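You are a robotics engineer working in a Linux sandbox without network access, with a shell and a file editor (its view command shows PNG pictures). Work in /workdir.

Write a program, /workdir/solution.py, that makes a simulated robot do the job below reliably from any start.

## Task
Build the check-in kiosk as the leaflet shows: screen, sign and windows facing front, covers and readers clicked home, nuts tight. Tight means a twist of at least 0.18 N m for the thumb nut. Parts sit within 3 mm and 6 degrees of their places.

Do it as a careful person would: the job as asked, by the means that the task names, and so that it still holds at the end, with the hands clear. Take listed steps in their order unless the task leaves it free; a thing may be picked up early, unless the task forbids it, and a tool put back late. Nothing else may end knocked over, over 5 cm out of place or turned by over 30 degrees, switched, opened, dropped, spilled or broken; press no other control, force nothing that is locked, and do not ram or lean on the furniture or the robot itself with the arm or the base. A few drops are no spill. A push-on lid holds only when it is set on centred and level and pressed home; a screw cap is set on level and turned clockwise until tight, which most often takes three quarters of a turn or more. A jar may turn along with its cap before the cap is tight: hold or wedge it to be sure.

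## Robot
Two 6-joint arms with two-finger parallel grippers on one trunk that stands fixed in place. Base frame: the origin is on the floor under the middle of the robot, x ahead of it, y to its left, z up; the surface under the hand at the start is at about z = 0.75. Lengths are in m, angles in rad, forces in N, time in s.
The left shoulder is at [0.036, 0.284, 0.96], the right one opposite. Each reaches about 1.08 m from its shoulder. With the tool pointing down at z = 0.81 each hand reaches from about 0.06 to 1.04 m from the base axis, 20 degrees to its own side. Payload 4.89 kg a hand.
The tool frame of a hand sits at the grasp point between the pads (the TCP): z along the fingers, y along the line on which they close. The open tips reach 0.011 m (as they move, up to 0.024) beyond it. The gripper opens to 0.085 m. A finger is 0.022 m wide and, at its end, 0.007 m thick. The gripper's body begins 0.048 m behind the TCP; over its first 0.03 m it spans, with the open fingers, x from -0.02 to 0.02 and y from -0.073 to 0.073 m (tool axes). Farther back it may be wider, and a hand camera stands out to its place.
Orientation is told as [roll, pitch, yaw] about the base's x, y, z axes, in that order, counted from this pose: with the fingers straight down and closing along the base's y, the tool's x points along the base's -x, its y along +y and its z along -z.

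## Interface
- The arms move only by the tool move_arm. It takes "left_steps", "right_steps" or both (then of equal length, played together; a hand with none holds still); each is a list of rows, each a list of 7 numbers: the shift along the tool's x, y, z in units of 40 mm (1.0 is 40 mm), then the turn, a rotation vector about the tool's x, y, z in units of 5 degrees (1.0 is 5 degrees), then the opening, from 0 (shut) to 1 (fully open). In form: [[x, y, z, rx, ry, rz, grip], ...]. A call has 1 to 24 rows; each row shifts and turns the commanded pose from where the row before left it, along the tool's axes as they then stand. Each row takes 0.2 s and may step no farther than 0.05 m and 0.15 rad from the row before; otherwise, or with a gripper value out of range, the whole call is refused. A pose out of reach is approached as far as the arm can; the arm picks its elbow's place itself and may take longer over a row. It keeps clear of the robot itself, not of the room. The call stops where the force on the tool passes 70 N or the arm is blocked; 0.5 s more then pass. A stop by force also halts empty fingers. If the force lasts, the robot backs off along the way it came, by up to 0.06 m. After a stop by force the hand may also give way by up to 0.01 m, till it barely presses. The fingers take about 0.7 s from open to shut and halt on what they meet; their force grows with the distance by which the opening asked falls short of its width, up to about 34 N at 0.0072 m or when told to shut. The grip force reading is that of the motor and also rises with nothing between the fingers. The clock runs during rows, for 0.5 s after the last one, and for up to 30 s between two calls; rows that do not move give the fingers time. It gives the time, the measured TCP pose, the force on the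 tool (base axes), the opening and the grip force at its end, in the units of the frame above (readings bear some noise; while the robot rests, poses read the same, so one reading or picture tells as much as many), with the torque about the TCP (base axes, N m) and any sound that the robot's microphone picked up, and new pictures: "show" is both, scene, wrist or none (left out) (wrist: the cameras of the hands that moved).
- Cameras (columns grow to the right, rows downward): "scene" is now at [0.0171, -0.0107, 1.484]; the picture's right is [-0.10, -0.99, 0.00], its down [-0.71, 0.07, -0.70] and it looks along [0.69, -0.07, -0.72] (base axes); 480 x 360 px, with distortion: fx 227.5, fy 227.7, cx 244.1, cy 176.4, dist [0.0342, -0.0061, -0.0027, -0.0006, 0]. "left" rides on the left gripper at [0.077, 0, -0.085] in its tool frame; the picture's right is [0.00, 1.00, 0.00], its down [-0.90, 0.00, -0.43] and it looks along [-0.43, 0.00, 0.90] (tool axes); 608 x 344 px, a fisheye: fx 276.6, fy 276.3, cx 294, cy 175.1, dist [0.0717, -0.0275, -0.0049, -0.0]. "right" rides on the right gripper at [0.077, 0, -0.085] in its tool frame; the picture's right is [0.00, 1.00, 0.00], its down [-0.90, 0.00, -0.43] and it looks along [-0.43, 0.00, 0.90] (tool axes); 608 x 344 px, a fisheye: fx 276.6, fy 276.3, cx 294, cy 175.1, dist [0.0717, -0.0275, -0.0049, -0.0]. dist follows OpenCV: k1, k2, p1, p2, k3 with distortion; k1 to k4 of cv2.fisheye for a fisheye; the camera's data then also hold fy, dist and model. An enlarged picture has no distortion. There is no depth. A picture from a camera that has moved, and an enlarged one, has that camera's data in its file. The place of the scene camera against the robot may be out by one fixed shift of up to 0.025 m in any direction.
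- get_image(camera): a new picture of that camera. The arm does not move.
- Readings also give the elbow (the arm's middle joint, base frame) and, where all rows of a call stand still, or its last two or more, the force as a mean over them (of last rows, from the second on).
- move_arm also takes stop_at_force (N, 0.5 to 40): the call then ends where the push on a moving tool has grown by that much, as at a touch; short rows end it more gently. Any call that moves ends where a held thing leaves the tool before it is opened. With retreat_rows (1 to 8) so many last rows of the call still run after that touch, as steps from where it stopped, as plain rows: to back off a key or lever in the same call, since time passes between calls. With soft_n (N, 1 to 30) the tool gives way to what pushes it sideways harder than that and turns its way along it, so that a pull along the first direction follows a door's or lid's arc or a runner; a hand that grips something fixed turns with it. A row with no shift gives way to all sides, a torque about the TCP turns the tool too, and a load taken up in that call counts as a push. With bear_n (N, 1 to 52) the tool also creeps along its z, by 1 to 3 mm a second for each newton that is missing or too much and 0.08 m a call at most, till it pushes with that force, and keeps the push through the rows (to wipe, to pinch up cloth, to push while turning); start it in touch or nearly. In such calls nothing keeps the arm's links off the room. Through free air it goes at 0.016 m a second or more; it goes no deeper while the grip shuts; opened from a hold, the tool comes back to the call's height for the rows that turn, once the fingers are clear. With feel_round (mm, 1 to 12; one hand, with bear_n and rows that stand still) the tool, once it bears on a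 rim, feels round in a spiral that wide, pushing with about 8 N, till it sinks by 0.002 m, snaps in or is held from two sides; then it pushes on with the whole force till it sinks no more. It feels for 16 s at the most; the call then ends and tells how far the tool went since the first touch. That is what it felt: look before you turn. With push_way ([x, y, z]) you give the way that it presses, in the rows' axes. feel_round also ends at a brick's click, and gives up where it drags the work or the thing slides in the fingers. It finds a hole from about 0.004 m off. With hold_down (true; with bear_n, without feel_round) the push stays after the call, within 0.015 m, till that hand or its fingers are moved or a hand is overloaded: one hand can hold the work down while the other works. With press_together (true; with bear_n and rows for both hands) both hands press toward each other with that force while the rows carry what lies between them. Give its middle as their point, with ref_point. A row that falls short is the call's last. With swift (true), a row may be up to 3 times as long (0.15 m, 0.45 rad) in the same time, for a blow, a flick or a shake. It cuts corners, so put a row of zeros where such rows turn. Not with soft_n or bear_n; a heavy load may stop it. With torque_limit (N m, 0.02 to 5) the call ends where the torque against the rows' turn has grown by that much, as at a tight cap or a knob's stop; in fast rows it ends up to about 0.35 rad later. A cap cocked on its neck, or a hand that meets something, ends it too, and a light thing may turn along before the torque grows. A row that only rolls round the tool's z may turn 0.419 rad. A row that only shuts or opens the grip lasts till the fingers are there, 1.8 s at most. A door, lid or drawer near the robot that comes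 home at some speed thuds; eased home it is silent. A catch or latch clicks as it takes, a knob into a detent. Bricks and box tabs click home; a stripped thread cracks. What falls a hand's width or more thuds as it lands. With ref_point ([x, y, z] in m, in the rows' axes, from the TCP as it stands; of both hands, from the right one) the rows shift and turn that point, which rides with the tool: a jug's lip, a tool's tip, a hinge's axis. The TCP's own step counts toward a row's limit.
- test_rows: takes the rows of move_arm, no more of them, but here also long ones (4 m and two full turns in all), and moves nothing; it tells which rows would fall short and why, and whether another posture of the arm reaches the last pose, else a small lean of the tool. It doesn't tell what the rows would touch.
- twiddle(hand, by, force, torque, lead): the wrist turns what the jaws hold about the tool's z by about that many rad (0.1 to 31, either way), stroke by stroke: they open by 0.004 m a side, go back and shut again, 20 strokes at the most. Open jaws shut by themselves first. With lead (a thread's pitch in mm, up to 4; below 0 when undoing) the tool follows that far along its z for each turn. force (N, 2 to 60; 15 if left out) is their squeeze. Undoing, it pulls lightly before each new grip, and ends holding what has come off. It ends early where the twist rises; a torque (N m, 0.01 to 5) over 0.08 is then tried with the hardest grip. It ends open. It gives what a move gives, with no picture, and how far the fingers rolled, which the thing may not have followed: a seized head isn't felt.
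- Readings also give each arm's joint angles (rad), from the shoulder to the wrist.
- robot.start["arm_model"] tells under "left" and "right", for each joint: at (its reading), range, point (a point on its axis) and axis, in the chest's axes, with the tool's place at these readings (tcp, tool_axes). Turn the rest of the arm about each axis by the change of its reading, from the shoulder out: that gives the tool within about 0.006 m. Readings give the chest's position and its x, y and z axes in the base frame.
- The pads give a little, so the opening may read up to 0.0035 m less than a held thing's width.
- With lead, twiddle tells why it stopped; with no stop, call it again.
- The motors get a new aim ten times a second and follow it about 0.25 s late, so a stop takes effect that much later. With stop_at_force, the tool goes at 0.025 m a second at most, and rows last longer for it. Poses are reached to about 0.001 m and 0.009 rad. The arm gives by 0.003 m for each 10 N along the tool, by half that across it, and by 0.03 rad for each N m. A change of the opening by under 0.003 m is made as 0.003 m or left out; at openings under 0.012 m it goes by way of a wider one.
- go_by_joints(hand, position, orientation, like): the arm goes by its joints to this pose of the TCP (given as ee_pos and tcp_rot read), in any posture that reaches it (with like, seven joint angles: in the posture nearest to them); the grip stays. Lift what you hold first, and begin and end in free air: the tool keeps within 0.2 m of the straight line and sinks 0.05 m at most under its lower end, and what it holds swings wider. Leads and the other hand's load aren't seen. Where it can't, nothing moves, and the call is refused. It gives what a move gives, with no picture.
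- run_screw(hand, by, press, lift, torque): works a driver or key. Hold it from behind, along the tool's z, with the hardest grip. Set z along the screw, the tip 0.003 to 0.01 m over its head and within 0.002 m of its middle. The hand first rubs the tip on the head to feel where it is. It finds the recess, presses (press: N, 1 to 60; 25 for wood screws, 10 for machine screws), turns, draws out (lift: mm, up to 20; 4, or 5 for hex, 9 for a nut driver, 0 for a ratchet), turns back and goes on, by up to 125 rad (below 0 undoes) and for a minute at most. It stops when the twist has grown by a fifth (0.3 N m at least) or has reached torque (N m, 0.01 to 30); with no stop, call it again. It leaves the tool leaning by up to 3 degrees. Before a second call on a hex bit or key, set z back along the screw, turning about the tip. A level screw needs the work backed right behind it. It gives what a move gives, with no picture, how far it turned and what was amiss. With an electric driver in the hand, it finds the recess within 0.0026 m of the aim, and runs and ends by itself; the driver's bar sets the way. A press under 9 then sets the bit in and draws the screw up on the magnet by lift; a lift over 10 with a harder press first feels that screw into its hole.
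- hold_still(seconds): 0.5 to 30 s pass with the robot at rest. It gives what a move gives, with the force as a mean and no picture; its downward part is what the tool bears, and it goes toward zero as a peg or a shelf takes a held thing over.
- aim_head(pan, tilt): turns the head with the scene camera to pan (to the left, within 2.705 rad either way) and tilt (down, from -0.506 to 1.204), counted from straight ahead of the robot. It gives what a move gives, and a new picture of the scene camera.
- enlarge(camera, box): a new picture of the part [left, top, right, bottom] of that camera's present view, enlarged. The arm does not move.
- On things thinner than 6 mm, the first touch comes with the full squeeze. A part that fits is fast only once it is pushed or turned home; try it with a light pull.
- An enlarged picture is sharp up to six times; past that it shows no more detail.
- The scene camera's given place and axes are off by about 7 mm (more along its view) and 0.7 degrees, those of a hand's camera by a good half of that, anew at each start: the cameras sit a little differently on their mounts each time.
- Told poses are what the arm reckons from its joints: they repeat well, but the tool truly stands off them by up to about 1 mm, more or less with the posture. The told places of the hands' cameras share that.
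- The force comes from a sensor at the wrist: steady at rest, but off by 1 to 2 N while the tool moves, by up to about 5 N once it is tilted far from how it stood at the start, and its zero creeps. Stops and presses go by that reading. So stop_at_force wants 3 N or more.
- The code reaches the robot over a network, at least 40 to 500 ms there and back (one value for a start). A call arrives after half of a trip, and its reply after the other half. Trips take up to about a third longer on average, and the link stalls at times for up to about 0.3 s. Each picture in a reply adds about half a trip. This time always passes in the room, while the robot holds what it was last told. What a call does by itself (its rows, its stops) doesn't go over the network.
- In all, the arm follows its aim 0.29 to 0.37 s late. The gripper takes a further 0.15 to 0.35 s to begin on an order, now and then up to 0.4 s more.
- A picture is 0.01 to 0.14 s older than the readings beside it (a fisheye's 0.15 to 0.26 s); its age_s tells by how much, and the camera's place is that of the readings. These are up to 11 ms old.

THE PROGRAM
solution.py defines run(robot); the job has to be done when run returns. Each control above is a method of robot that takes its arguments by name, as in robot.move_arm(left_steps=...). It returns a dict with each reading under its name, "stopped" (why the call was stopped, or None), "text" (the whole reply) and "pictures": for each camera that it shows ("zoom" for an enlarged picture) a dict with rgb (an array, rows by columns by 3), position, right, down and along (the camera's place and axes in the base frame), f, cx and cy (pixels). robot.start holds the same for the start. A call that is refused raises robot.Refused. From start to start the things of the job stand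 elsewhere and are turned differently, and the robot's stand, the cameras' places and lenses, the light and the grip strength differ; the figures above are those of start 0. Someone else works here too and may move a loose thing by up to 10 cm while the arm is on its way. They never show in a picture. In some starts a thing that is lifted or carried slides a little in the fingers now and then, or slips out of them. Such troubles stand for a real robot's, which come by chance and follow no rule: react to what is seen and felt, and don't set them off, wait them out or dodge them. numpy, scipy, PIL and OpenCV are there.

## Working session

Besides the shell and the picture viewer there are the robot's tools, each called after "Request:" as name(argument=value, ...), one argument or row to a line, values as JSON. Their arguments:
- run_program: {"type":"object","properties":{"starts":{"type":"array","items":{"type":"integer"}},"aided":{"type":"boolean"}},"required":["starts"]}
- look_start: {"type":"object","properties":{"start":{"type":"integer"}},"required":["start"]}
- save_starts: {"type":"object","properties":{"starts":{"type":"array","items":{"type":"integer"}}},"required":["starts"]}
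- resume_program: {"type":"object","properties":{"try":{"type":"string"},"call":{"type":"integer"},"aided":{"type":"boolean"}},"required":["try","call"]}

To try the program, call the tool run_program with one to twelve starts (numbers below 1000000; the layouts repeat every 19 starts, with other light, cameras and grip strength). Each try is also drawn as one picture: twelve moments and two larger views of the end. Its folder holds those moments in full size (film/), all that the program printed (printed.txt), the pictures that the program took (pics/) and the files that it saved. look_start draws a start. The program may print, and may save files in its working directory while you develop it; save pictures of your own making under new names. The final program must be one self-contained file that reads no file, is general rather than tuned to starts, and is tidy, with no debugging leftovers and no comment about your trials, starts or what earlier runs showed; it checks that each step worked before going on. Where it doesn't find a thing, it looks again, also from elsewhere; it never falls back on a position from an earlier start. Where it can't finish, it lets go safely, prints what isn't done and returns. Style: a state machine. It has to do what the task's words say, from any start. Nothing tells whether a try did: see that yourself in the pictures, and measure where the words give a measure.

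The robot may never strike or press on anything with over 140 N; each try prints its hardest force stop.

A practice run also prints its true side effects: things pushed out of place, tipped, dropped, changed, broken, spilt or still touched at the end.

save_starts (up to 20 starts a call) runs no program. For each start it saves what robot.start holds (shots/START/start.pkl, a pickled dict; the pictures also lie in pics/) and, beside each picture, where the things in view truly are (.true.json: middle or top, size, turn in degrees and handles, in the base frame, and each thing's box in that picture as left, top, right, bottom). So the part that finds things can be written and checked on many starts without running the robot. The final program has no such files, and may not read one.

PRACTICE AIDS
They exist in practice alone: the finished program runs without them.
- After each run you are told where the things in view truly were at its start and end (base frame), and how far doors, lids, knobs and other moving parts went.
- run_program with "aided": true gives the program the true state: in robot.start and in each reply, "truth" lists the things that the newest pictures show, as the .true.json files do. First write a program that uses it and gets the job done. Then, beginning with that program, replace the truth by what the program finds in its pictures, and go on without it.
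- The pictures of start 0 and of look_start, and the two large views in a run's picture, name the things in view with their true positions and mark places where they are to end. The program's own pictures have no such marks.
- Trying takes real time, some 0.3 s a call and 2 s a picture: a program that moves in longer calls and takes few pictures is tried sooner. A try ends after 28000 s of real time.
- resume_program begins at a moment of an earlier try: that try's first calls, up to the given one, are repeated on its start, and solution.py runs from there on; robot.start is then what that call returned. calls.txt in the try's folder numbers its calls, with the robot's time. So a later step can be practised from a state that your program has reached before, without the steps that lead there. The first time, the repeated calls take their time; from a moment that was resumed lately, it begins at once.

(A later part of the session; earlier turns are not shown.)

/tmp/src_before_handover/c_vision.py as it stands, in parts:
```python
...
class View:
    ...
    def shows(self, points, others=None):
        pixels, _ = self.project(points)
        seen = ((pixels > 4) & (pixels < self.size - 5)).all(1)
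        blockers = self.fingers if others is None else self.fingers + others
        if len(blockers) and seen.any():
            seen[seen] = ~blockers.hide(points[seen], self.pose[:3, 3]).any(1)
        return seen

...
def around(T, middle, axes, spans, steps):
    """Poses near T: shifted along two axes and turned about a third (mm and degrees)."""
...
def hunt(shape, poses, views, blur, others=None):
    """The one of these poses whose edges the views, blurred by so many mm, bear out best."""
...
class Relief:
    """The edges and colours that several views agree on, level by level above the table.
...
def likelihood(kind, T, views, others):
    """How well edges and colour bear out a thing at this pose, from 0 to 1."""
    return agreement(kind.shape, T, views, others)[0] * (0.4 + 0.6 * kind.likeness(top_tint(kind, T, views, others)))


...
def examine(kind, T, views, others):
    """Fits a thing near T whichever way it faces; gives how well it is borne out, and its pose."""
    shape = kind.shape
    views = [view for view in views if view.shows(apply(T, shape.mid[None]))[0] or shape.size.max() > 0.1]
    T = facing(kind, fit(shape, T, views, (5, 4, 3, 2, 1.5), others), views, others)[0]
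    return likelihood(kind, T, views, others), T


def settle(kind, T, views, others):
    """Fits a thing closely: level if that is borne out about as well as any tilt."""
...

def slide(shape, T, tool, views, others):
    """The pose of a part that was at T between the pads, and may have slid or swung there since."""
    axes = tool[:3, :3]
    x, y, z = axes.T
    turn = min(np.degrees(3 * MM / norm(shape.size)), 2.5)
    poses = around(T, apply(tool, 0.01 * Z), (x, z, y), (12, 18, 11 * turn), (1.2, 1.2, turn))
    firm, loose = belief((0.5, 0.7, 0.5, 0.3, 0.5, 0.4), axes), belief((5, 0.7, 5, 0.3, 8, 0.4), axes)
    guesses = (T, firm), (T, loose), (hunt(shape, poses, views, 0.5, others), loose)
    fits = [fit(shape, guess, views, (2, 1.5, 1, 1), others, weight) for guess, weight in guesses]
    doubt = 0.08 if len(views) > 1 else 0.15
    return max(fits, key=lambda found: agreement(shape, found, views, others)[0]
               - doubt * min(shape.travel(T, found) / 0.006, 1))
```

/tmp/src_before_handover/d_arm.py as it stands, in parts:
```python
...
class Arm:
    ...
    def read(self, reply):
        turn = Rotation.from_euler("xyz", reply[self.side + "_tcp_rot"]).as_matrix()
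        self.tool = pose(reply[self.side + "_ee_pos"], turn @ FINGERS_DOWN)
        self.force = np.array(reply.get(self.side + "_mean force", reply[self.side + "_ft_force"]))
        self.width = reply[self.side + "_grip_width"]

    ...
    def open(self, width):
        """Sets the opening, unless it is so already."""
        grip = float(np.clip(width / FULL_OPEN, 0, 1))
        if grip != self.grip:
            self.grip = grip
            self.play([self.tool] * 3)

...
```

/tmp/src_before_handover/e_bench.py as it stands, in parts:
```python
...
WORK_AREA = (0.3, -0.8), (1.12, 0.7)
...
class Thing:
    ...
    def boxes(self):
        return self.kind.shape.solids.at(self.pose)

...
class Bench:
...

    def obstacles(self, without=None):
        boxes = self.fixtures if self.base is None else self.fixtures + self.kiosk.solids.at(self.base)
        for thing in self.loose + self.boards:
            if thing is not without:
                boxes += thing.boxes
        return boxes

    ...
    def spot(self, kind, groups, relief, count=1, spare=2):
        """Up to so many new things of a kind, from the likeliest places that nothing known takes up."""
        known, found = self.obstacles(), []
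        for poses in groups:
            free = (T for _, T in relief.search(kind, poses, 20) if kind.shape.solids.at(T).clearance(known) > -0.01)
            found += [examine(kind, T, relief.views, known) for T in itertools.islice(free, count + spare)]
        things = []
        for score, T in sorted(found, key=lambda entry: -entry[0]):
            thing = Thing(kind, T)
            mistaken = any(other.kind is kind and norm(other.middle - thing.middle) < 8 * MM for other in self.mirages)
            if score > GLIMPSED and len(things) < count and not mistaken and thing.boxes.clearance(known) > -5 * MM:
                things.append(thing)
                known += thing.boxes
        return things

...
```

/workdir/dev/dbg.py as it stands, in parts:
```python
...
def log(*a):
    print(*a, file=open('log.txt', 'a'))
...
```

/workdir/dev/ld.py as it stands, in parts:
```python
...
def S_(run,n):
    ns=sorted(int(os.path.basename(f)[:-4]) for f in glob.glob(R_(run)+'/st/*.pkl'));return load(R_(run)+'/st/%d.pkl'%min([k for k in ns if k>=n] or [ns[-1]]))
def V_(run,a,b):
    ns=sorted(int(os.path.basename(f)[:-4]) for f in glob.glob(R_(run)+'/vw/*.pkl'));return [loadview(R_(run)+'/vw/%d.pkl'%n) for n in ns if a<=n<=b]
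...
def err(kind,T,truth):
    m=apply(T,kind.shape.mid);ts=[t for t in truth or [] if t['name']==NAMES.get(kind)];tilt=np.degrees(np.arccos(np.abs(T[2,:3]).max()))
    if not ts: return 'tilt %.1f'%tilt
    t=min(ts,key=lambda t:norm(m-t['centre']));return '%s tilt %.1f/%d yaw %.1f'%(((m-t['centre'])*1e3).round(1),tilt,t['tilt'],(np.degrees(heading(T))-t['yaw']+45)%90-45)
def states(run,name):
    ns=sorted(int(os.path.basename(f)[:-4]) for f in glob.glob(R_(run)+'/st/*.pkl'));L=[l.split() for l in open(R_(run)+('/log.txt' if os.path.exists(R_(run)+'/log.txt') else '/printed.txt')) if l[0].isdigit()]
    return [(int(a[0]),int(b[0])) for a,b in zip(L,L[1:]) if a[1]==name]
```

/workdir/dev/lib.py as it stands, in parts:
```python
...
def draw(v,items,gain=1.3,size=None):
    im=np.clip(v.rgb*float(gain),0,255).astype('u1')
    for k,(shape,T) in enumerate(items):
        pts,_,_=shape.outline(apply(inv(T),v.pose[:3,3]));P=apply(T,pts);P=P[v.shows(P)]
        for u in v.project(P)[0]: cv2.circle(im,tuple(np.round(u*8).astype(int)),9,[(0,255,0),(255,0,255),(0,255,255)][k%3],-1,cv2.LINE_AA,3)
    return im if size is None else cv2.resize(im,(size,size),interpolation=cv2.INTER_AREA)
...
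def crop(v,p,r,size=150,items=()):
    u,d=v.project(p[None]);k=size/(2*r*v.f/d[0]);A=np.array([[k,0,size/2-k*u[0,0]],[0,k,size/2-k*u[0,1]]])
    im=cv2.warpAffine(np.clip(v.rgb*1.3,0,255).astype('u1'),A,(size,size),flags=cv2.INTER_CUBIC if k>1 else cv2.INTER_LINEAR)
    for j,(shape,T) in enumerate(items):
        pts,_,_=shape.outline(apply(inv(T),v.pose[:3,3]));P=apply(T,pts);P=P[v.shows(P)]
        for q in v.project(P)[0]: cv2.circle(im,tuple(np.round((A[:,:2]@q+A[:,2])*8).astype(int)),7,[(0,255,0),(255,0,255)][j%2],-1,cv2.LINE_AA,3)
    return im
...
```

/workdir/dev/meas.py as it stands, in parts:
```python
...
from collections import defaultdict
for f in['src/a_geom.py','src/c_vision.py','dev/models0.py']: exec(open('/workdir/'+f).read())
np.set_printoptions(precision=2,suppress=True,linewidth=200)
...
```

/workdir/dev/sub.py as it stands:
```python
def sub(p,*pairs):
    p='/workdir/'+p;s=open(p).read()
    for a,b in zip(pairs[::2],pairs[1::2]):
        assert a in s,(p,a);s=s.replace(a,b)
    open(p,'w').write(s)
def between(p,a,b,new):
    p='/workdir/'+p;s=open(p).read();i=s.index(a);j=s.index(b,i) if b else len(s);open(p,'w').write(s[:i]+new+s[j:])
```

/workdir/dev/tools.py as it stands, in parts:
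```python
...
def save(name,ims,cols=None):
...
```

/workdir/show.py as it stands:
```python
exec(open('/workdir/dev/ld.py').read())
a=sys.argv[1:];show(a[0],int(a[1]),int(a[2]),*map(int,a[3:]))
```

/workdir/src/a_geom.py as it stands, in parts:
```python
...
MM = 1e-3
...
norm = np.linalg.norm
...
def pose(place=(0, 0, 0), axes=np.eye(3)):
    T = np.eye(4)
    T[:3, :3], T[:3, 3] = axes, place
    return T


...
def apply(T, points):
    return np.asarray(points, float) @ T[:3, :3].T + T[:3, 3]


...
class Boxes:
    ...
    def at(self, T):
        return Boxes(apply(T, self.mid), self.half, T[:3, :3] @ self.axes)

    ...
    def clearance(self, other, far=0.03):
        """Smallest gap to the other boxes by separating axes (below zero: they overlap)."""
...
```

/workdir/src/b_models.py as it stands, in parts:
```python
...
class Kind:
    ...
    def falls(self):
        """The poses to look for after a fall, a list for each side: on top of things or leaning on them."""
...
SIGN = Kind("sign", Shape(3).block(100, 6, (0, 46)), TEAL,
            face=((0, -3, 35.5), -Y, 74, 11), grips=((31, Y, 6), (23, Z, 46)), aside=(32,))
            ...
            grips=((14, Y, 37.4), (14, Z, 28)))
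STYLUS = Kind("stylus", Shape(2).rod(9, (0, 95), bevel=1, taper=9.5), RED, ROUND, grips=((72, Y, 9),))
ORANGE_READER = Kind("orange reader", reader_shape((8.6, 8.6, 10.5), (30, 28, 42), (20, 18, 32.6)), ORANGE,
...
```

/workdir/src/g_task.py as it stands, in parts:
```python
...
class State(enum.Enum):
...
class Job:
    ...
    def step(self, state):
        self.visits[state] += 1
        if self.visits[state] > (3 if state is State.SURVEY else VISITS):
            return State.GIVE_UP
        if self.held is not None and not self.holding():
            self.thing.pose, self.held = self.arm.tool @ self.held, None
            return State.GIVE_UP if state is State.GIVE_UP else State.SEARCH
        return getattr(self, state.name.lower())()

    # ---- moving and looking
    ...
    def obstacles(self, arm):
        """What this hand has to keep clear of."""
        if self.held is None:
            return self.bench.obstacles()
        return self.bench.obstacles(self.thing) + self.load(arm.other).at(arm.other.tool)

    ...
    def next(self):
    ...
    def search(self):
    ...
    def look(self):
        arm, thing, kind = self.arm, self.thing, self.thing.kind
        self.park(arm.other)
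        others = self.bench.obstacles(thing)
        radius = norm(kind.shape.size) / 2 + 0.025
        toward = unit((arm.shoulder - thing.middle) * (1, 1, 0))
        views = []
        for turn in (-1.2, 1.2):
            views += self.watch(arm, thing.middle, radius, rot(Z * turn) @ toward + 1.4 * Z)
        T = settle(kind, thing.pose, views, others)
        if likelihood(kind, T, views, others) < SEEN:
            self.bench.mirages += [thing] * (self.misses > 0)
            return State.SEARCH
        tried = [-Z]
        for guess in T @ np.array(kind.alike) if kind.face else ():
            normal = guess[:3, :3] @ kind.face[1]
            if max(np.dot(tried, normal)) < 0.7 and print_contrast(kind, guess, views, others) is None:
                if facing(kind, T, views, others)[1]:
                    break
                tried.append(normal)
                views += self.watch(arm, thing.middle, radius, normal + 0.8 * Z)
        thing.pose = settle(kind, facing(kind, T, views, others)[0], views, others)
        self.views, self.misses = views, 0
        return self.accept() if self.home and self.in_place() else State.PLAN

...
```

Request:
resume_program(
  try="022_start4",
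  call=191,
  aided=true,
)

```text
start 4: the program ran to its end; ended at 2672 s after 982 calls; force stops 0; side effects: none; picture: runs/025_start4/film.png
truly, at the start (base frame, m): kiosk base middle [0.723, -0.002, 0.772], turned 92.0 degrees; ballast block middle [0.562, -0.059, 0.765], turned -22.0 degrees; ballast block middle [0.762, -0.412, 0.774], turned -21.0 degrees; power pack middle [0.628, -0.415, 0.774], turned 135.0 degrees; frame post middle [0.765, 0.408, 0.845], turned -90.0 degrees; frame post middle [0.765, 0.216, 0.845], turned -90.0 degrees; tablet sill middle [0.65, 0.312, 0.767], turned -90.0 degrees; check-in tablet middle [0.83, 0.312, 0.811], turned -90.0 degrees; frame rail middle [0.703, 0.312, 0.769], turned -90.0 degrees; header sign middle [0.765, 0.312, 0.782], turned -90.0 degrees; label roll middle [0.543, -0.126, 0.764], turned -44.0 degrees; stylus holder middle [0.795, -0.352, 0.779], turned 35.0 degrees; stylus middle [0.817, -0.237, 0.806], turned -90.0 degrees; ballast cover middle [0.585, 0.312, 0.777], turned -90.0 degrees; thumb nut middle [0.577, -0.285, 0.766], turned -178.0 degrees; thumb nut middle [0.593, -0.352, 0.766], turned -90.0 degrees
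truly, at the end (base frame, m): kiosk base middle [0.723, -0.002, 0.772], turned 92.0 degrees; ballast block middle [0.658, -0.075, 0.779], turned 92.0 degrees; ballast block middle [0.653, 0.066, 0.779], turned 92.0 degrees; power pack middle [0.656, -0.004, 0.779], turned 92.0 degrees; frame post middle [0.72, 0.09, 0.85], turned 92.0 degrees; frame post middle [0.727, -0.093, 0.85], turned -88.0 degrees; tablet sill middle [0.724, -0.002, 0.8], turned -88.0 degrees; check-in tablet middle [0.723, -0.002, 0.86], turned 92.0 degrees; frame rail middle [0.723, -0.002, 0.924], turned -87.0 degrees; header sign middle [0.723, -0.002, 0.949], turned -87.0 degrees; label roll middle [0.793, -0.094, 0.783], turned 133.0 degrees; stylus middle [0.845, -0.116, 0.764], turned 130.0 degrees; ballast cover middle [0.655, -0.004, 0.782], turned -88.0 degrees; thumb nut middle [0.727, -0.093, 0.933], turned 117.0 degrees; thumb nut middle [0.72, 0.09, 0.933], turned -106.0 degrees; printer cover middle [0.793, -0.093, 0.784], turned 92.0 degrees
Not done: stylus
['191 ballast cover LO PL AP GR CA SE LO PL AP GR CA AL EN PR RE CH ', '315 sill LO PL AP GR CA SE LO PL AP GR CA AL TH PR RE CH ', '430 rail LO PL AP GR CA SE LO PL AP GR CA AL TH PR RE CH ', '502 thumb nut LO PL AP GR CA SE LO PL AP GR CA AL EN TI CH ', '595 sign LO SE SE SE LO PL AP GR CA SE SE SE SE LO PL AP GR CA HA CA AL EN PR RE CH ']
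['368 OFF sill [ 0.2  0.5 -0.9] tilt 0/4', '371 OFF sill [ 0.2  0.2 -0.7] tilt 0/4', '450 MOVED header sign [0.769, 0.312, 0.782] from [0.765, 0.312, 0.782]', '922 OFF sign [ 5.7 -0.5 -0.6] tilt 44/44']
END t=2671 real=1324 cpu=311
```

```bash
cd /workdir; cut -c1-200 runs/025_start4/log.txt | grep -v -E "follow|move  h=[0-9]|bear_n|stop_at_force=8" | sed -n '1,16p;34,50p;60,200p'
```

```text
191 NEXT ==== ballast cover t=0 real=0 cpu=0
191 LOOK [-0.  -0.8  0.7] [ 0.2 -0.3 -0.2]
196 PLAN left cost 0.2 w 45 tilt 0 0 final True
196 APPROACH [ 0.4 -0.1 -0.9] [-0. -0. -0.]
199 GRASP 
    DROPPED at [0.579 0.217 0.925] 0.3 65
203 CARRY 
208 SEARCH found [0.607 0.218 0.778] up [-0.016 -0.023  1.   ]
227 LOOK [-0.4 -0.5  0.7] [-0.1  0.3  0. ]
231 PLAN left cost 0.4 w 45 tilt 1 0 final True
231 APPROACH [ 0.1 -0.1 -0.3] [-0.  -1.1 -0. ]
234 GRASP 
238 CARRY 
239 ALIGN  base [-1.1 -0.9 -2. ] [ 0.   0.  -0.2]
248 ENTER 
249 PRESS 
290 PLAN left cost 0.2 w 21 tilt 0 0 final True
290 APPROACH [ 0.1 -0.  -0.1] [0.  0.1 0.2]
293 GRASP 
297 CARRY 
299 ALIGN  base [-0.3 -0.3 -0.5] [-0.   0.   0.2]
307 ENTER 
308 PRESS 
310 RELEASE 
    in_place True [-0.1  0.2  0.2] [ 0.1 -0.   0.3]
312 CHECK  base [-0.1 -0.1  0. ] [ 0.   0.  -0.1]
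315 NEXT ==== sill t=614 real=147 cpu=32
315 LOOK [-0.1 -0.6  0.4] [ 0.3 -5.9  0.1]
320 PLAN left cost 1.6 w 20 tilt 8 7 final True
320 APPROACH [ 0.2  0.  -0.8] [-0.2  4.4 -0.2]
323 GRASP 
    #329 move  h=nan F=[2.9 1.7 0.6] M=[-0.08  0.29 -0.21] w=40.0  thud
    DROPPED at [0.625 0.195 1.035] 0.4 65
364 ALIGN  base [0.3 0.4 0.8] [0. 0. 0.]
372 THREAD 
379 PRESS 
384 RELEASE 
    in_place True [-0.1 -0.2  0.6] [ 0.  -1.5  0. ]
386 CHECK  base [-0.3 -0.1 -0.1] [-0.  0.  0.]
389 NEXT ==== tablet t=768 real=231 cpu=49
389 LOOK [ 0.5 -0.5  0.2] [-0.2 -0.8  0.1]
396 PLAN left cost 0.2 w 9 tilt 0 0 final True
396 APPROACH [-0.   0.1  0.1] [-0.  -0.  -0.1]
399 GRASP 
403 CARRY 
405 ALIGN  base [ 0.1 -0.1 -0.2] [ 0. -0.  0.]
413 THREAD 
420 PRESS 
425 RELEASE 
    in_place True [ 0.2 -0.3 -0.1] [ 0.1 -0.6  0.3]
427 CHECK  base [ 0.1  0.2 -0. ] [ 0.   0.  -0.1]
430 NEXT ==== rail t=858 real=286 cpu=57
430 LOOK [-0.6 -1.4  2.7] [-0.1 -0.4 -0. ]
435 PLAN left cost 0.9 w 24 tilt 0 0 final True
435 APPROACH [ 1.   0.5 -2.4] [ 0. -0.  0.]
438 GRASP 
    #444 move  h=nan F=[2.8 2.3 0.2] M=[-0.06  0.23 -0.27] w=44.1  thud
    DROPPED at [0.652 0.186 1.051] 0.4 70
442 CARRY 
    450 MOVED header sign [0.769, 0.312, 0.782] from [0.765, 0.312, 0.782]
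447 SEARCH found [0.731 0.184 0.772] up [-0.026  0.003  1.   ]
466 LOOK [-0.2 -0.5  0. ] [ 0.  -0.6 -0. ]
470 PLAN left cost 0.9 w 24 tilt 1 0 final True
470 APPROACH [-0.1  0.   0.1] [0.  0.1 0. ]
474 GRASP 
478 CARRY 
480 ALIGN  base [0.5 0.2 0.4] [-0.  -0.   0.1]
488 THREAD 
495 PRESS 
497 RELEASE 
    in_place True [0.1 0.1 0.5] [ 0.  -0.4  0. ]
499 CHECK  base [-0.1 -0.3 -0.1] [-0. -0.  0.]
502 NEXT ==== thumb nut t=1022 real=385 cpu=88
502 LOOK [-0.   0.2 -0.3] [ 1.   0.4 30.6]
507 PLAN right cost 0.5 w 27 tilt 0 0 final True
507 APPROACH [0.2 0.1 0.1] [ 0.   0.  12.3]
510 GRASP 
    DROPPED at [ 0.634 -0.227  0.801] 0.3 55
514 CARRY 
517 SEARCH found [ 0.664 -0.215  0.767] up [-0.002  0.     1.   ]
534 LOOK [ 0.  -0.2  0.4] [-0.1 -0.1 28.8]
538 PLAN right cost 0.5 w 27 tilt 0 0 final True
538 APPROACH [-0.   0.1  0. ] [ 0.   0.  19.4]
541 GRASP 
545 CARRY 
546 ALIGN  base [0.5 0.1 2.4] [-0.2  0.1  0. ]
555 ENTER 
    #557 twid by=31 h=3.5 F=[ 1.1 -0.2 -0.9] M=[-0.02  0.14  0.02] w=41.5  
    #558 twid by=31 h=2.4 F=[ 0.7 -0.5 -1.3] M=[0.07 0.14 0.01] w=41.5  
    #559 twid by=31 h=2.7 F=[ 0.8 -0.5 -1.1] M=[0.02 0.08 0.  ] w=41.2 the twist at the wrist rose to the torque asked for 
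    #560 move  h=nan F=[ 0.8 -0.4 -1.1] M=[ 0.05  0.12 -0.01] w=33.9  
    #561 move  h=nan F=[ 1.  -0.6 -1.4] M=[ 0.07  0.13 -0.01] w=33.9  
556 TIGHTEN 
    in_place True [-0.1 -0.  -0.5] [ 0.6  0.4 -0. ]
561 CHECK  base [ 0.1 -0.   0. ] [-0. -0. -0.]
564 NEXT ==== thumb nut t=1301 real=539 cpu=98
564 LOOK [ 0.2 -0.  -1.2] [ 0.2 -0.1 29.5]
569 PLAN right cost 0.6 w 27 tilt 0 0 final True
569 APPROACH [0.1 0.1 0. ] [0. 0. 5.]
572 GRASP 
576 CARRY 
578 ALIGN  base [-0.1 -0.9  0.5] [ 0.  -0.2  0.3]
586 ENTER 
    #588 twid by=31 h=2.2 F=[ 0.7 -0.4 -1.2] M=[0.02 0.12 0.02] w=41.5  
    #589 twid by=31 h=1.0 F=[ 0.8 -0.7 -1.1] M=[0.08 0.13 0.  ] w=41.5  
    #590 twid by=31 h=1.2 F=[ 0.7 -0.4 -1. ] M=[0.02 0.13 0.  ] w=41.2 the twist at the wrist rose to the torque asked for 
    #591 move  h=nan F=[ 0.9 -0.4 -1. ] M=[0.05 0.09 0.01] w=33.9  
    #592 move  h=nan F=[ 1.  -0.3 -1.2] M=[ 0.01  0.12 -0.01] w=33.9  
587 TIGHTEN 
    in_place True [ 0.2 -0.  -0.1] [ 0.   0.2 -0.1]
592 CHECK  base [-0.5  1.  -0.4] [-0.  -0.  -0.2]
595 NEXT ==== sign t=1524 real=670 cpu=101
595 LOOK 
600 SEARCH 
614 SEARCH 
642 SEARCH found [0.773 0.297 0.778] up [-0.007  0.057  0.998]
708 LOOK [ -1.8  -1.4 -13.7] [ 26.    2.6 177.7]
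713 PLAN left cost 0.8 w 6 tilt 13 0 final True
713 APPROACH [-0.2 -0.3  0.1] [0.8 0.4 0.2]
716 GRASP 
    DROPPED at [0.747 0.178 0.998] 0.4 30
720 CARRY 
725 SEARCH 
742 SEARCH 
773 SEARCH 
838 SEARCH found [0.738 0.148 0.764] up [0.024 0.999 0.031]
903 LOOK [-0.3  1.2  1.6] [176.3  29.1  -4. ]
908 PLAN left cost 4.7 w 46 tilt 17 46 final False HAND
908 APPROACH [-0.9  2.8 -1.4] [ 2.7 -0.3 -0.6]
911 GRASP 
915 CARRY 
    #919 move  h=-173.9 F=[ 3.2 -0.2 -3.6] M=[0.23 0.35 0.27] w=85.3  
    922 OFF sign [ 5.7 -0.5 -0.6] tilt 44/44
    #924 move stop_at_force=5 h=-41.3 F=[ 3.1 -0.2 -2.8] M=[0.26 0.38 0.28] w=21.5  
917 HAND_OVER 
927 CARRY 
930 ALIGN  base [ 0.3 -0.6 -0.5] [0.  0.1 0.1]
939 ENTER 
940 PRESS 
942 RELEASE 
    in_place True [-0.7  0.2  0.1] [0.1 0.1 0.6]
944 CHECK  base [-0.1  0.5 -0.2] [-0.   0.  -0.1]
947 NEXT ==== stylus holder t=2132 real=1073 cpu=259
947 LOOK [ 0.4  0.  -0.9] [ 0.  -0.4 -1. ]
953 PLAN right cost 1.1 w 22 tilt 0 0 final True
953 APPROACH [-0.  -0.1  0.2] [-0.   0.   0.1]
956 GRASP 
960 CARRY 
963 ALIGN  base [-0.7 -0.2  0.1] [-0.   0.  -0.1]
971 ENTER 
972 PRESS 
974 RELEASE 
    in_place True [0.3 0.1 0.1] [ 0.3 -0.3  0.4]
976 CHECK  base [0.  0.2 0.1] [0.  0.  0.1]
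979 NEXT ==== label roll t=2208 real=1109 cpu=264
979 LOOK [ 0.2 -1.   0.2] [ -3.7  -2.6 -16.1]
985 PLAN right cost 0.7 w 37 tilt 7 7 final True
985 APPROACH [0.3 0.2 0.2] [ 0.   0.  -3.4]
988 GRASP 
992 CARRY 
994 ALIGN  base [0.9 0.3 0.2] [ 0.1  0.  -0.1]
1002 ENTER 
1003 PRESS 
1005 RELEASE 
    in_place True [ 0.1 -0.6  0.6] [-0.4 -0.  -0.6]
1007 CHECK  base [-0.3 -0.  -0.1] [0.  0.  0.1]
1010 NEXT ==== orange reader t=2281 real=1143 cpu=268
1010 LOOK [-0.4 -0.  -0.3] [31.2 84.5 -0.3]
1018 PLAN right cost 3.2 w 30 tilt 30 59 final False
1018 APPROACH [ 0.1 -0.  -0.1] [-0.   0.  -0.3]
1022 GRASP 
1026 CARRY 
    #1031 move stop_at_force=3 h=-1.8 F=[ 2.   0.5 -2.2] M=[-0.04  0.43  0.14] w=29.9 16 (right hand): TOUCH's line, as far along as the tool got 
1028 LAY_DOWN 
```

```bash
cd /workdir; cut -c1-200 runs/025_start4/log.txt | tail -22; OMP_NUM_THREADS=1 python show.py 25 595 600 400 4; cp v/a.png v/b.png; cat > /tmp/t.py <<'EOF'
exec(open('/workdir/dev/ld.py').read())
ims=[]
for a,b in ((595,600),(903,908),(917,927)):
  for v in V_(25,a,b):
    n=int(os.path.basename(v.file)[:-4]);job,st=S_(25,n);print(n,[(t['centre'],t['tilt'],t['yaw']) for t in v.truth if 'sign' in t['name']])
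    ims.append(draw(v,[(SIGN.shape,job.thing.pose)] if a<910 else [],1.5,400))
save('a',ims,3)
EOF
OMP_NUM_THREADS=1 python /tmp/t.py
```

```text
    #1124 move  h=29.4 F=[ 0.6 -0.4 -1.9] M=[0.01 0.08 0.03] w=51.3  
1123 ENTER 
    #1125 move stop_at_force=8 h=2.2 F=[ 0.8 -0.3 -1.9] M=[-0.06  0.17  0.03] w=51.3  
    #1126 move bear_n=34 h=-2.1 F=[-6.9 -3.2 24.4] M=[-0.08  0.27  0.08] w=50.8  snap
1124 PRESS 
1126 RELEASE 
    in_place True [-0.4 -0.4 -0.4] [ 0.4 -0.3 -0.2]
1128 CHECK  base [0.  0.1 0.1] [ 0.  -0.   0.1]
1131 NEXT ==== stylus t=2567 real=1272 cpu=296
1131 LOOK [-0.6  0.5 -1. ] [-0.3  0.6 33. ]
1137 PLAN right cost 1.1 w 9 tilt 0 0 final True
1137 APPROACH [ 0.  -0.2  0.3] [-0.  -0.  10.8]
1140 GRASP 
    DROPPED at [ 0.805 -0.102  0.93 ] 0.4 30
1144 CARRY 
1147 SEARCH found [ 0.825 -0.129  0.773] up [0.274 0.879 0.391]
1163 LOOK [ 0.9  2.  -3.5] [-99.2 132.2 -48.4]
1168 PLAN 
1168 LOOK [0.4 0.2 0.2] [-6.  -3.6  1.7]
1172 PLAN 
1172 GIVE_UP 
1172 FINISH 
598 [([0.769, 0.312, 0.782], 13, -90.0)]
600 [([0.769, 0.312, 0.782], 13, -90.0)]
903 [([0.734, 0.173, 0.765], 90, -80.0)]
906 [([0.734, 0.173, 0.765], 90, -80.0)]
908 [([0.734, 0.173, 0.765], 90, -80.0)]
921 [([0.645, -0.196, 0.893], 44, 16.0)]
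922 [([0.645, -0.196, 0.893], 44, 16.0)]
```

View /workdir/v/a.png

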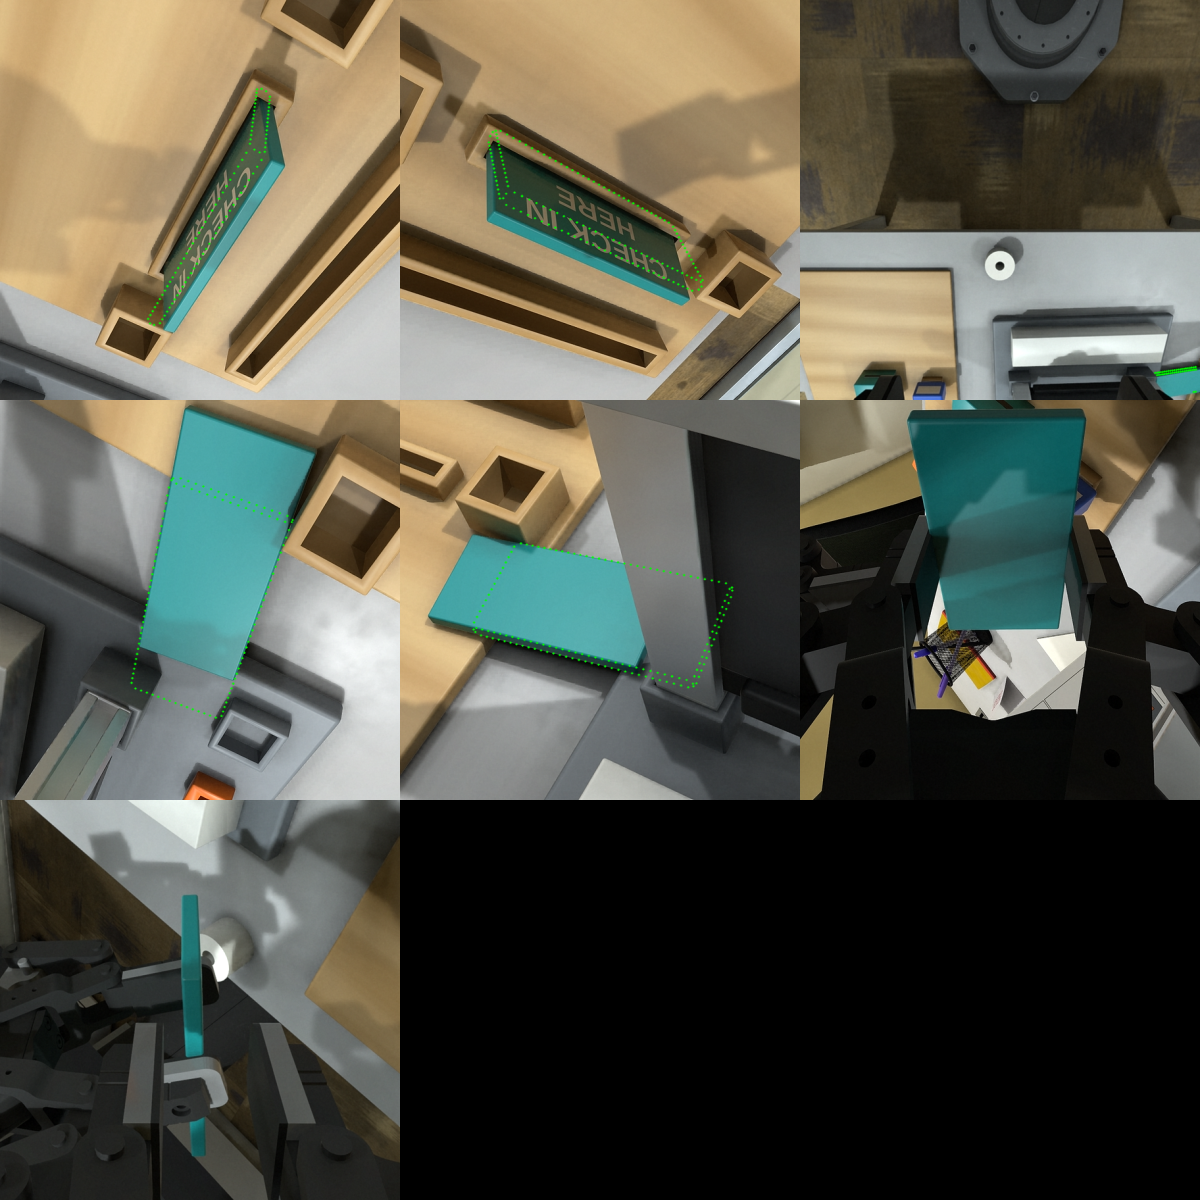

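```bash
cd /workdir; cat > /tmp/t.py <<'EOF'
exec(open('/workdir/dev/ld.py').read())
ims=[]
for a,b in ((1164,1172),):
  for v in V_(25,a,b):
    n=int(os.path.basename(v.file)[:-4]);job,st=S_(25,n);print(n,[(t['centre'],t['tilt'],t['yaw']) for t in v.truth if t['name']=='stylus'],job.thing.middle)
    ims.append(draw(v,[(STYLUS.shape,job.thing.pose)],1.5,400))
job,st=S_(25,725);b=job.bench;b.loose.remove(job.thing);kind=SIGN;mid=job.thing.middle;print('lost at',mid)
for (a,c),radius in (((726,742),.24),((743,773),.36)):
    views=V_(25,a,c);low,high=(np.clip(mid[:2]+way*radius,*WORK_AREA) for way in (-1,1));known=b.obstacles();rel=Relief(views,low,high,known)
    for poses in kind.falls():
        t=time.time();c=rel.search(kind,poses,8);print(len(poses),'%.1fs'%(time.time()-t))
        for s,T in c[:5]:
            sc,U=examine(kind,T,views,known);print('  %.0f'%s,apply(T,kind.shape.mid),T[2,:3].round(2),'%.3f'%kind.shape.solids.at(T).clearance(known),'-> %.2f'%sc,apply(U,kind.shape.mid),'%.3f'%kind.shape.solids.at(U).clearance(known))
    if a==726:
        for v in views:
            if v.shows(np.array([[.734,.173,.765]]))[0]: ims.append(crop(v,np.array([.734,.173,.765]),.09,400))
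save('a',ims[:9],3)
EOF
OMP_NUM_THREADS=1 python /tmp/t.py
```

```text
1166 [([0.845, -0.116, 0.764], 76, 130.0)] [ 0.826 -0.127  0.77 ]
1168 [([0.845, -0.116, 0.764], 76, 130.0)] [ 0.826 -0.127  0.77 ]
1170 [([0.845, -0.116, 0.764], 76, 130.0)] [ 0.826 -0.126  0.77 ]
1172 [([0.845, -0.116, 0.764], 76, 130.0)] [ 0.826 -0.126  0.77 ]
lost at [0.74  0.178 0.961]
49 4.4s
  146 [ 0.72  -0.002  0.812] [0.66 0.   0.75] -0.029 -> 0.05 [ 0.721 -0.001  0.815] -0.029
  134 [ 0.736 -0.004  0.802] [0.66 0.   0.75] -0.028 -> 0.08 [ 0.736 -0.005  0.8  ] -0.026
  134 [0.56  0.246 0.791] [0. 0. 1.] 0.009 -> 0.30 [0.56  0.245 0.791] 0.009
  130 [0.56  0.262 0.791] [-0.12  0.    0.99] 0.003 -> 0.32 [0.559 0.263 0.785] 0.003
  128 [ 0.826 -0.038  0.802] [0.66 0.   0.75] -0.013 -> 0.06 [ 0.828 -0.04   0.799] -0.018
49 2.4s
  161 [0.734 0.174 0.762] [0. 1. 0.] -0.006 -> 0.80 [0.734 0.174 0.764] -0.006
  120 [0.73  0.188 0.761] [ 0.    0.97 -0.26] -0.007 -> 0.50 [0.732 0.185 0.764] -0.007
  117 [0.736 0.158 0.761] [0.   0.97 0.26] -0.013 -> 0.54 [0.737 0.157 0.765] -0.007
  111 [0.9   0.21  0.787] [-0.66  0.75  0.  ] 0.002 -> 0.08 [0.903 0.208 0.78 ] -0.003
  111 [0.738 0.142 0.771] [-0.12  0.99  0.  ] -0.014 -> 0.50 [0.74  0.14  0.765] -0.005
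49 10.3s
  122 [ 0.66  -0.018  0.802] [0.66 0.   0.75] -0.040 -> 0.06 [ 0.661 -0.018  0.8  ] -0.042
  120 [0.622 0.022 0.785] [ 0.   -0.26  0.97] -0.000 -> 0.25 [0.623 0.022 0.786] -0.002
  120 [ 0.658 -0.002  0.812] [-0.66  0.    0.75] -0.027 -> 0.05 [ 0.659 -0.     0.813] -0.026
  120 [0.622 0.04  0.785] [0.   0.26 0.97] -0.001 -> 0.25 [0.623 0.042 0.785] -0.003
  118 [ 0.624 -0.024  0.785] [ 0.   -0.26  0.97] -0.000 -> 0.23 [ 0.625 -0.022  0.786] -0.002
49 3.9s
  163 [0.734 0.174 0.762] [0. 1. 0.] -0.006 -> 0.83 [0.734 0.173 0.763] -0.006
  120 [0.73  0.188 0.762] [0. 1. 0.] -0.006 -> 0.54 [0.732 0.186 0.762] -0.006
  116 [0.736 0.156 0.762] [0. 1. 0.] -0.006 -> 0.58 [0.737 0.156 0.764] -0.006
  108 [0.9   0.212 0.787] [-0.66  0.75  0.  ] 0.002 -> 0.09 [0.901 0.214 0.786] -0.001
  107 [0.842 0.34  0.77 ] [0.   0.71 0.71] -0.005 -> 0.19 [0.843 0.339 0.769] -0.006
```

View /workdir/v/a.png

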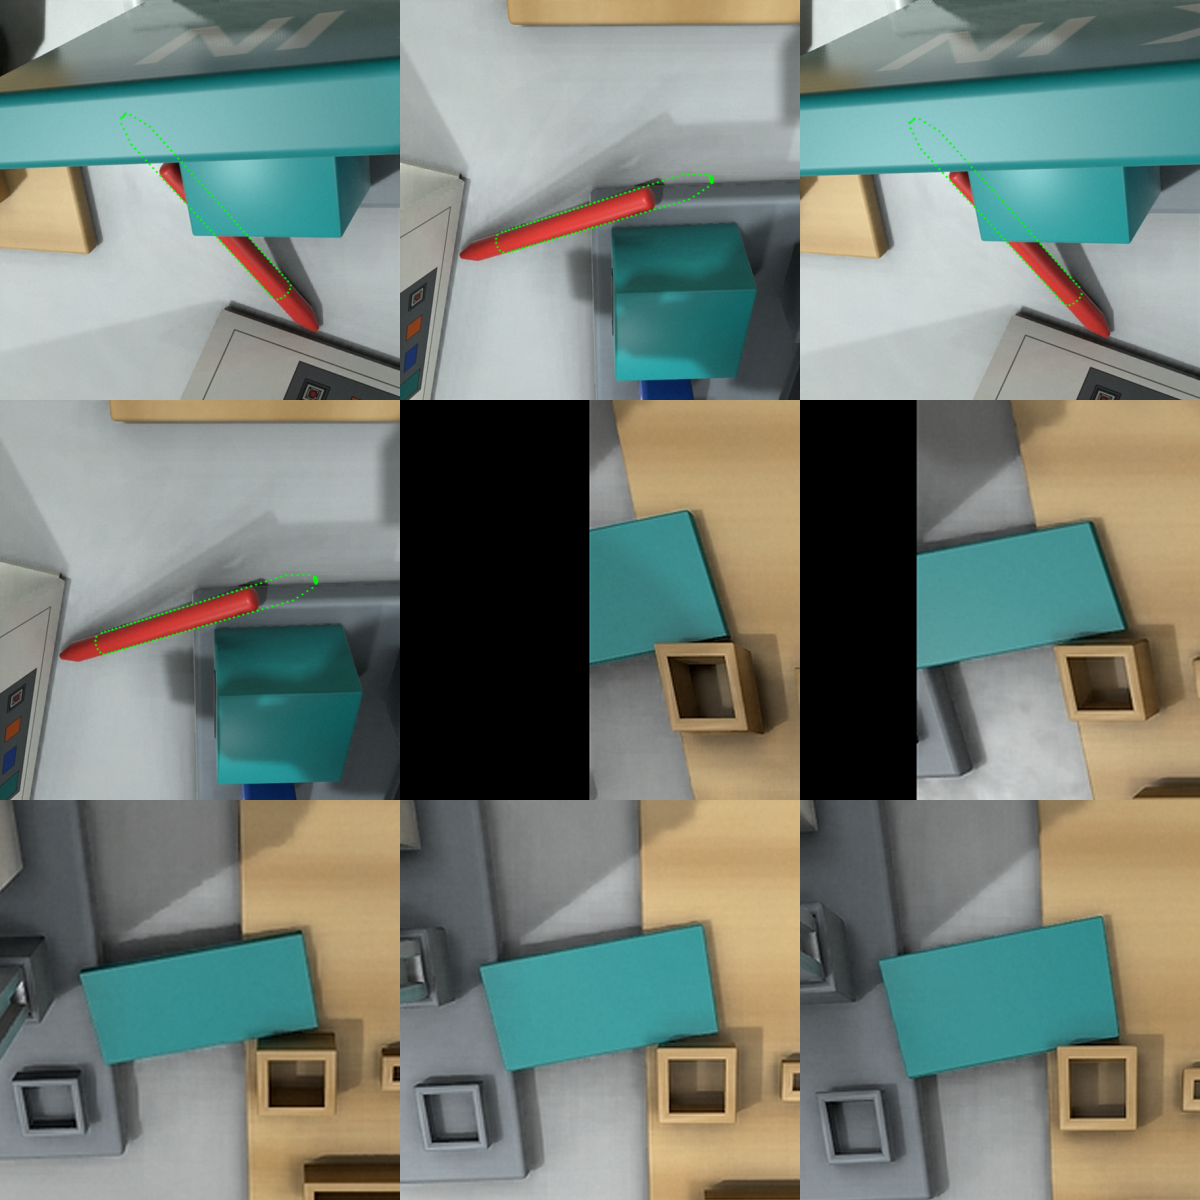

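```bash
cd /workdir; cat > /tmp/t.py <<'EOF'
exec(open('/workdir/dev/ld.py').read())
tot=0
for r in sorted(glob.glob('runs/0[12]*')):
    f=r+'/log.txt'
    if not os.path.exists(f): f=r+'/printed.txt'
    if not os.path.exists(f) or not os.path.exists(r+'/st'): continue
    L=[l.rstrip() for l in open(f)];part='';n=0;out=[]
    E=[(l.split()[0],l.split()[1],l) for l in L if l[:1].isdigit() and len(l.split())>1]
    for i,(c,s,l) in enumerate(E):
        if s=='NEXT' and '====' in l: part=l.split('==== ')[1].split(' t=')[0]
        if s=='GRASP': n+=1
        if s=='SEARCH' and E[i-1][1] not in('LOOK','SEARCH','NEXT'):
            try:
                job,st=S_(os.path.basename(r),int(c));m=job.thing.middle;d=norm((m-job.move.start.pose[:3,3])[:2]);e=norm((m-job.move.end.pose[:3,3])[:2])
                out.append('%s %s/%s z%.2f from %.2f to %.2f'%(part,E[i-2][1][:3],E[i-1][1][:3],m[2],d,e))
            except Exception as ex: out.append(part+' ?')
    print(r[5:],n,out)
EOF
OMP_NUM_THREADS=1 python /tmp/t.py
```

```text
010_start1 8 []
011_start1 4 []
012_start1 13 []
013_start1 0 []
014_start1 1 []
015_start1 2 []
018_start1 3 []
019_start0 24 ['power pack GRA/CAR z0.77 from 0.00 to 0.16', 'sill GRA/CAR z0.76 from 0.00 to 0.52', 'thumb nut GRA/CAR z0.89 from 0.00 to 0.33']
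019_start2 20 ['thumb nut GRA/CAR z0.98 from 0.02 to 0.33']
019_start3 7 ['power pack GRA/CAR z0.76 from 0.00 to 0.33', 'post GRA/CAR z1.04 from 0.46 to 0.07']
019_start7 20 ['thumb nut GRA/CAR z0.88 from 0.00 to 0.32']
020_start2 10 []
021_start11 0 []
021_start12 0 []
021_start15 23 ['printer cover CAR/CAR z0.78 from 0.00 to 0.40']
021_start16 0 []
021_start18 0 []
021_start4 0 []
021_start5 0 []
021_start6 0 []
021_start8 0 []
021_start9 0 []
022_start11 30 []
022_start4 19 []
022_start5 9 []
022_start6 20 []
022_start8 13 ['rail GRA/CAR z0.77 from 0.00 to 0.29']
022_start9 19 []
023_start5 4 []
024_start4 9 ['sill GRA/CAR z0.96 from 0.08 to 0.24', 'rail GRA/CAR z0.81 from 0.00 to 0.31', 'thumb nut GRA/CAR z0.98 from 0.09 to 0.16']
025_start4 21 ['ballast cover GRA/CAR z0.92 from 0.10 to 0.23', 'sill GRA/CAR z1.01 from 0.13 to 0.21', 'rail GRA/CAR z1.03 from 0.14 to 0.20', 'thumb nut GRA/CAR z0.79 from 0.10 to 0.15', 'sign GRA/CAR z0.96 from 0.12 to 0.18', 'stylus GRA/CAR z0.89 from 0.14 to 0.20']
```

```bash
cd /workdir; cat > /tmp/e6.py <<'EOF'
exec(open('/workdir/dev/sub.py').read())
sub('src/c_vision.py','''def slide(shape''','''def locate(kind, T, views, others):
    """The pose of a thing that was at T or near it: it may have shifted, turned or come to lean since."""
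    shape, best = kind.shape, settle(kind, T, views, others)
    score = likelihood(kind, best, views, others) + 0.1
    spans, turn = np.where(shape.size > 0.08, 35, 17.5), min(np.degrees(5 * MM / norm(shape.size)), 5)
    for order in ((0, 1, 2), (1, 2, 0), (2, 0, 1)) * (score < 0.9):
        poses = around(best, apply(best, shape.mid), best[:3, :3].T[list(order)],
                       (*spans[list(order[:2])], 8 * turn), (2.5, 2.5, turn))
        found = settle(kind, examine(kind, hunt(shape, poses, views, 1.2, others), views, others)[1], views, others)
        score, best = max((score, best), (likelihood(kind, found, views, others), found), key=lambda entry: entry[0])
    return best


def slide(shape''')
sub('src/g_task.py','''        T = settle(kind, thing.pose, views, others)
        if likelihood''','''        T = locate(kind, thing.pose, views, others)
        if likelihood''',
'''            self.thing.pose, self.held = self.arm.tool @ self.held, None
            return State.GIVE_UP if state is State.GIVE_UP else State.SEARCH
        return getattr(self, state.name.lower())()
''','''            return self.slipped()
        return getattr(self, state.name.lower())()

    def slipped(self):
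        """A part that left the pads right over one end of its move is looked for there first."""
        thing = self.thing
        thing.pose, self.held = self.arm.tool @ self.held, None
        for stop in (self.move.start, self.move.end):
            if stop.rise and norm((thing.middle - apply(stop.pose, thing.kind.shape.mid))[:2]) < 0.02:
                thing.pose = stop.pose
                return State.LOOK
        return State.SEARCH
''')
sub('src/e_bench.py','''        known, found = self.obstacles(), []
''','''        known, found = self.obstacles(), []
        taken = self.obstacles(racks=False)
''','kind.shape.solids.at(T).clearance(known) > -0.01','kind.shape.solids.at(T).clearance(taken) > -0.012',
'thing.boxes.clearance(known) > -5 * MM','thing.boxes.clearance(taken) > -5 * MM','known += thing.boxes','taken += thing.boxes',
'''    def obstacles(self, without=None):''','''    def obstacles(self, without=None, racks=True):''',
'for thing in self.loose + self.boards:','for thing in self.loose + self.boards * racks:')
sub('src/b_models.py','grips=((72, Y, 9),))','grips=((72, Y, 9), (54, Y, 9), (28, Y, 9)))')
EOF
python /tmp/e6.py; cat > dev/t6.py <<'EOF'
# replays LOOK's fit: old (settle) against new (locate)
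exec(open('/workdir/dev/ld.py').read())
for run in sys.argv[1:]:
    worst=[];t0=time.time();N=0
    for a,b in states(run,'LOOK'):
        job,st=S_(run,a)
        if st is not State.LOOK:
            if job.place is None and not job.bench.fitted or st is State.NEXT: st=job.next()
            if st is not State.LOOK: continue
        views=V_(run,a+1,b)[:2];thing=job.thing;k=thing.kind;o=job.bench.obstacles(thing)
        if not views: continue
        A=settle(k,thing.pose,views,o);B=locate(k,thing.pose,views,o);N+=1
        if norm(apply(A,k.shape.mid)-apply(B,k.shape.mid))>.0015 or likelihood(k,B,views,o)<.5:
            print(run,a,k.name,'%.2f'%likelihood(k,A,views,o),err(k,A,views[-1].truth),'-> %.2f'%likelihood(k,B,views,o),err(k,B,views[-1].truth),flush=True)
    print(run,N,'%.0fs'%(time.time()-t0))
EOF
(OMP_NUM_THREADS=1 python dev/t6.py 025_start4 022_start11 019_start0 022_start5 > /tmp/o1.txt 2>&1 & OMP_NUM_THREADS=1 python dev/t6.py 022_start9 021_start15 022_start6 019_start7 > /tmp/o2.txt 2>&1; wait); cat /tmp/o1.txt /tmp/o2.txt
```

```text
Traceback (most recent call last):
  File "/workdir/dev/t6.py", line 12, in <module>
    A=settle(k,thing.pose,views,o);B=locate(k,thing.pose,views,o);N+=1
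                                     ~~~~~~^^^^^^^^^^^^^^^^^^^^^^
  File "/workdir/src/c_vision.py", line 413, in locate
    for order in ((0, 1, 2), (1, 2, 0), (2, 0, 1)) * (score < 0.9):
                 ~~~~~~~~~~~~~~~~~~~~~~~~~~~~~~~~~~^~~~~~~~~~~~~~~
TypeError: can't multiply sequence by non-int of type 'numpy.bool'
Traceback (most recent call last):
  File "/workdir/dev/t6.py", line 12, in <module>
    A=settle(k,thing.pose,views,o);B=locate(k,thing.pose,views,o);N+=1
                                     ~~~~~~^^^^^^^^^^^^^^^^^^^^^^
  File "/workdir/src/c_vision.py", line 413, in locate
    for order in ((0, 1, 2), (1, 2, 0), (2, 0, 1)) * (score < 0.9):
                 ~~~~~~~~~~~~~~~~~~~~~~~~~~~~~~~~~~^~~~~~~~~~~~~~~
TypeError: can't multiply sequence by non-int of type 'numpy.bool'
```

```bash
cd /workdir; python - <<'EOF'
exec(open('/workdir/dev/sub.py').read())
sub('src/c_vision.py','''    for order in ((0, 1, 2), (1, 2, 0), (2, 0, 1)) * (score < 0.9):
        poses = around(best, apply(best, shape.mid), best[:3, :3].T[list(order)],
                       (*spans[list(order[:2])], 8 * turn), (2.5, 2.5, turn))
''','''    for order in ([0, 1, 2], [1, 2, 0], [2, 0, 1]):
        if score > 0.85:
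            break
        poses = around(best, apply(best, shape.mid), best[:3, :3].T[order],
                       (*spans[order[:2]], 8 * turn), (2.5, 2.5, turn))
''')
EOF
(OMP_NUM_THREADS=1 python dev/t6.py 025_start4 022_start11 019_start0 022_start5 > /tmp/o1.txt 2>&1 & OMP_NUM_THREADS=1 python dev/t6.py 022_start9 021_start15 022_start6 019_start7 > /tmp/o2.txt 2>&1; wait); cat /tmp/o1.txt /tmp/o2.txt
```

```text
025_start4 595 sign 0.17 [-5.6 -0.8  1.3] tilt 0.0/13 yaw 1.1 -> 0.80 [-0.2 -1.1 -0.4] tilt 12.1/13 yaw -0.1
025_start4 708 sign 0.49 [  6.9 -17.2 -17.9] tilt 0.0/13 yaw 0.4 -> 0.85 [-0.4 -1.  -0.9] tilt 13.5/13 yaw -0.0
025_start4 903 sign 0.59 [  3.4 -23.3   0.6] tilt 2.7/90 yaw -0.5 -> 0.86 [-0.5  0.3 -0.7] tilt 3.0/90 yaw -0.6
025_start4 1163 stylus 0.58 [-20.1 -11.5   6.6] tilt 16.0/76 yaw -8.0 -> 0.83 [1.  0.8 0.2] tilt 14.4/76 yaw -9.4
025_start4 23 39s
022_start11 30 43s
Traceback (most recent call last):
  File "/workdir/dev/t6.py", line 8, in <module>
    if job.place is None and not job.bench.fitted or st is State.NEXT: st=job.next()
                                                                          ~~~~~~~~^^
  File "/workdir/src/g_task.py", line 166, in next
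    self.bench.mirages.clear()
    ^^^^^^^^^^^^^^^^^^
AttributeError: 'Bench' object has no attribute 'mirages'
022_start9 19 35s
021_start15 23 36s
022_start6 204 ballast cover 0.19 [-22.9  21.3  -0.9] tilt 0.0/0 yaw -1.6 -> 0.30 [-22.2  -1.3  15.5] tilt 8.7/0 yaw -3.6
022_start6 21 27s
Traceback (most recent call last):
  File "/workdir/dev/t6.py", line 8, in <module>
    if job.place is None and not job.bench.fitted or st is State.NEXT: st=job.next()
                                                                          ~~~~~~~~^^
  File "/workdir/src/g_task.py", line 166, in next
    self.bench.mirages.clear()
    ^^^^^^^^^^^^^^^^^^
AttributeError: 'Bench' object has no attribute 'mirages'
```

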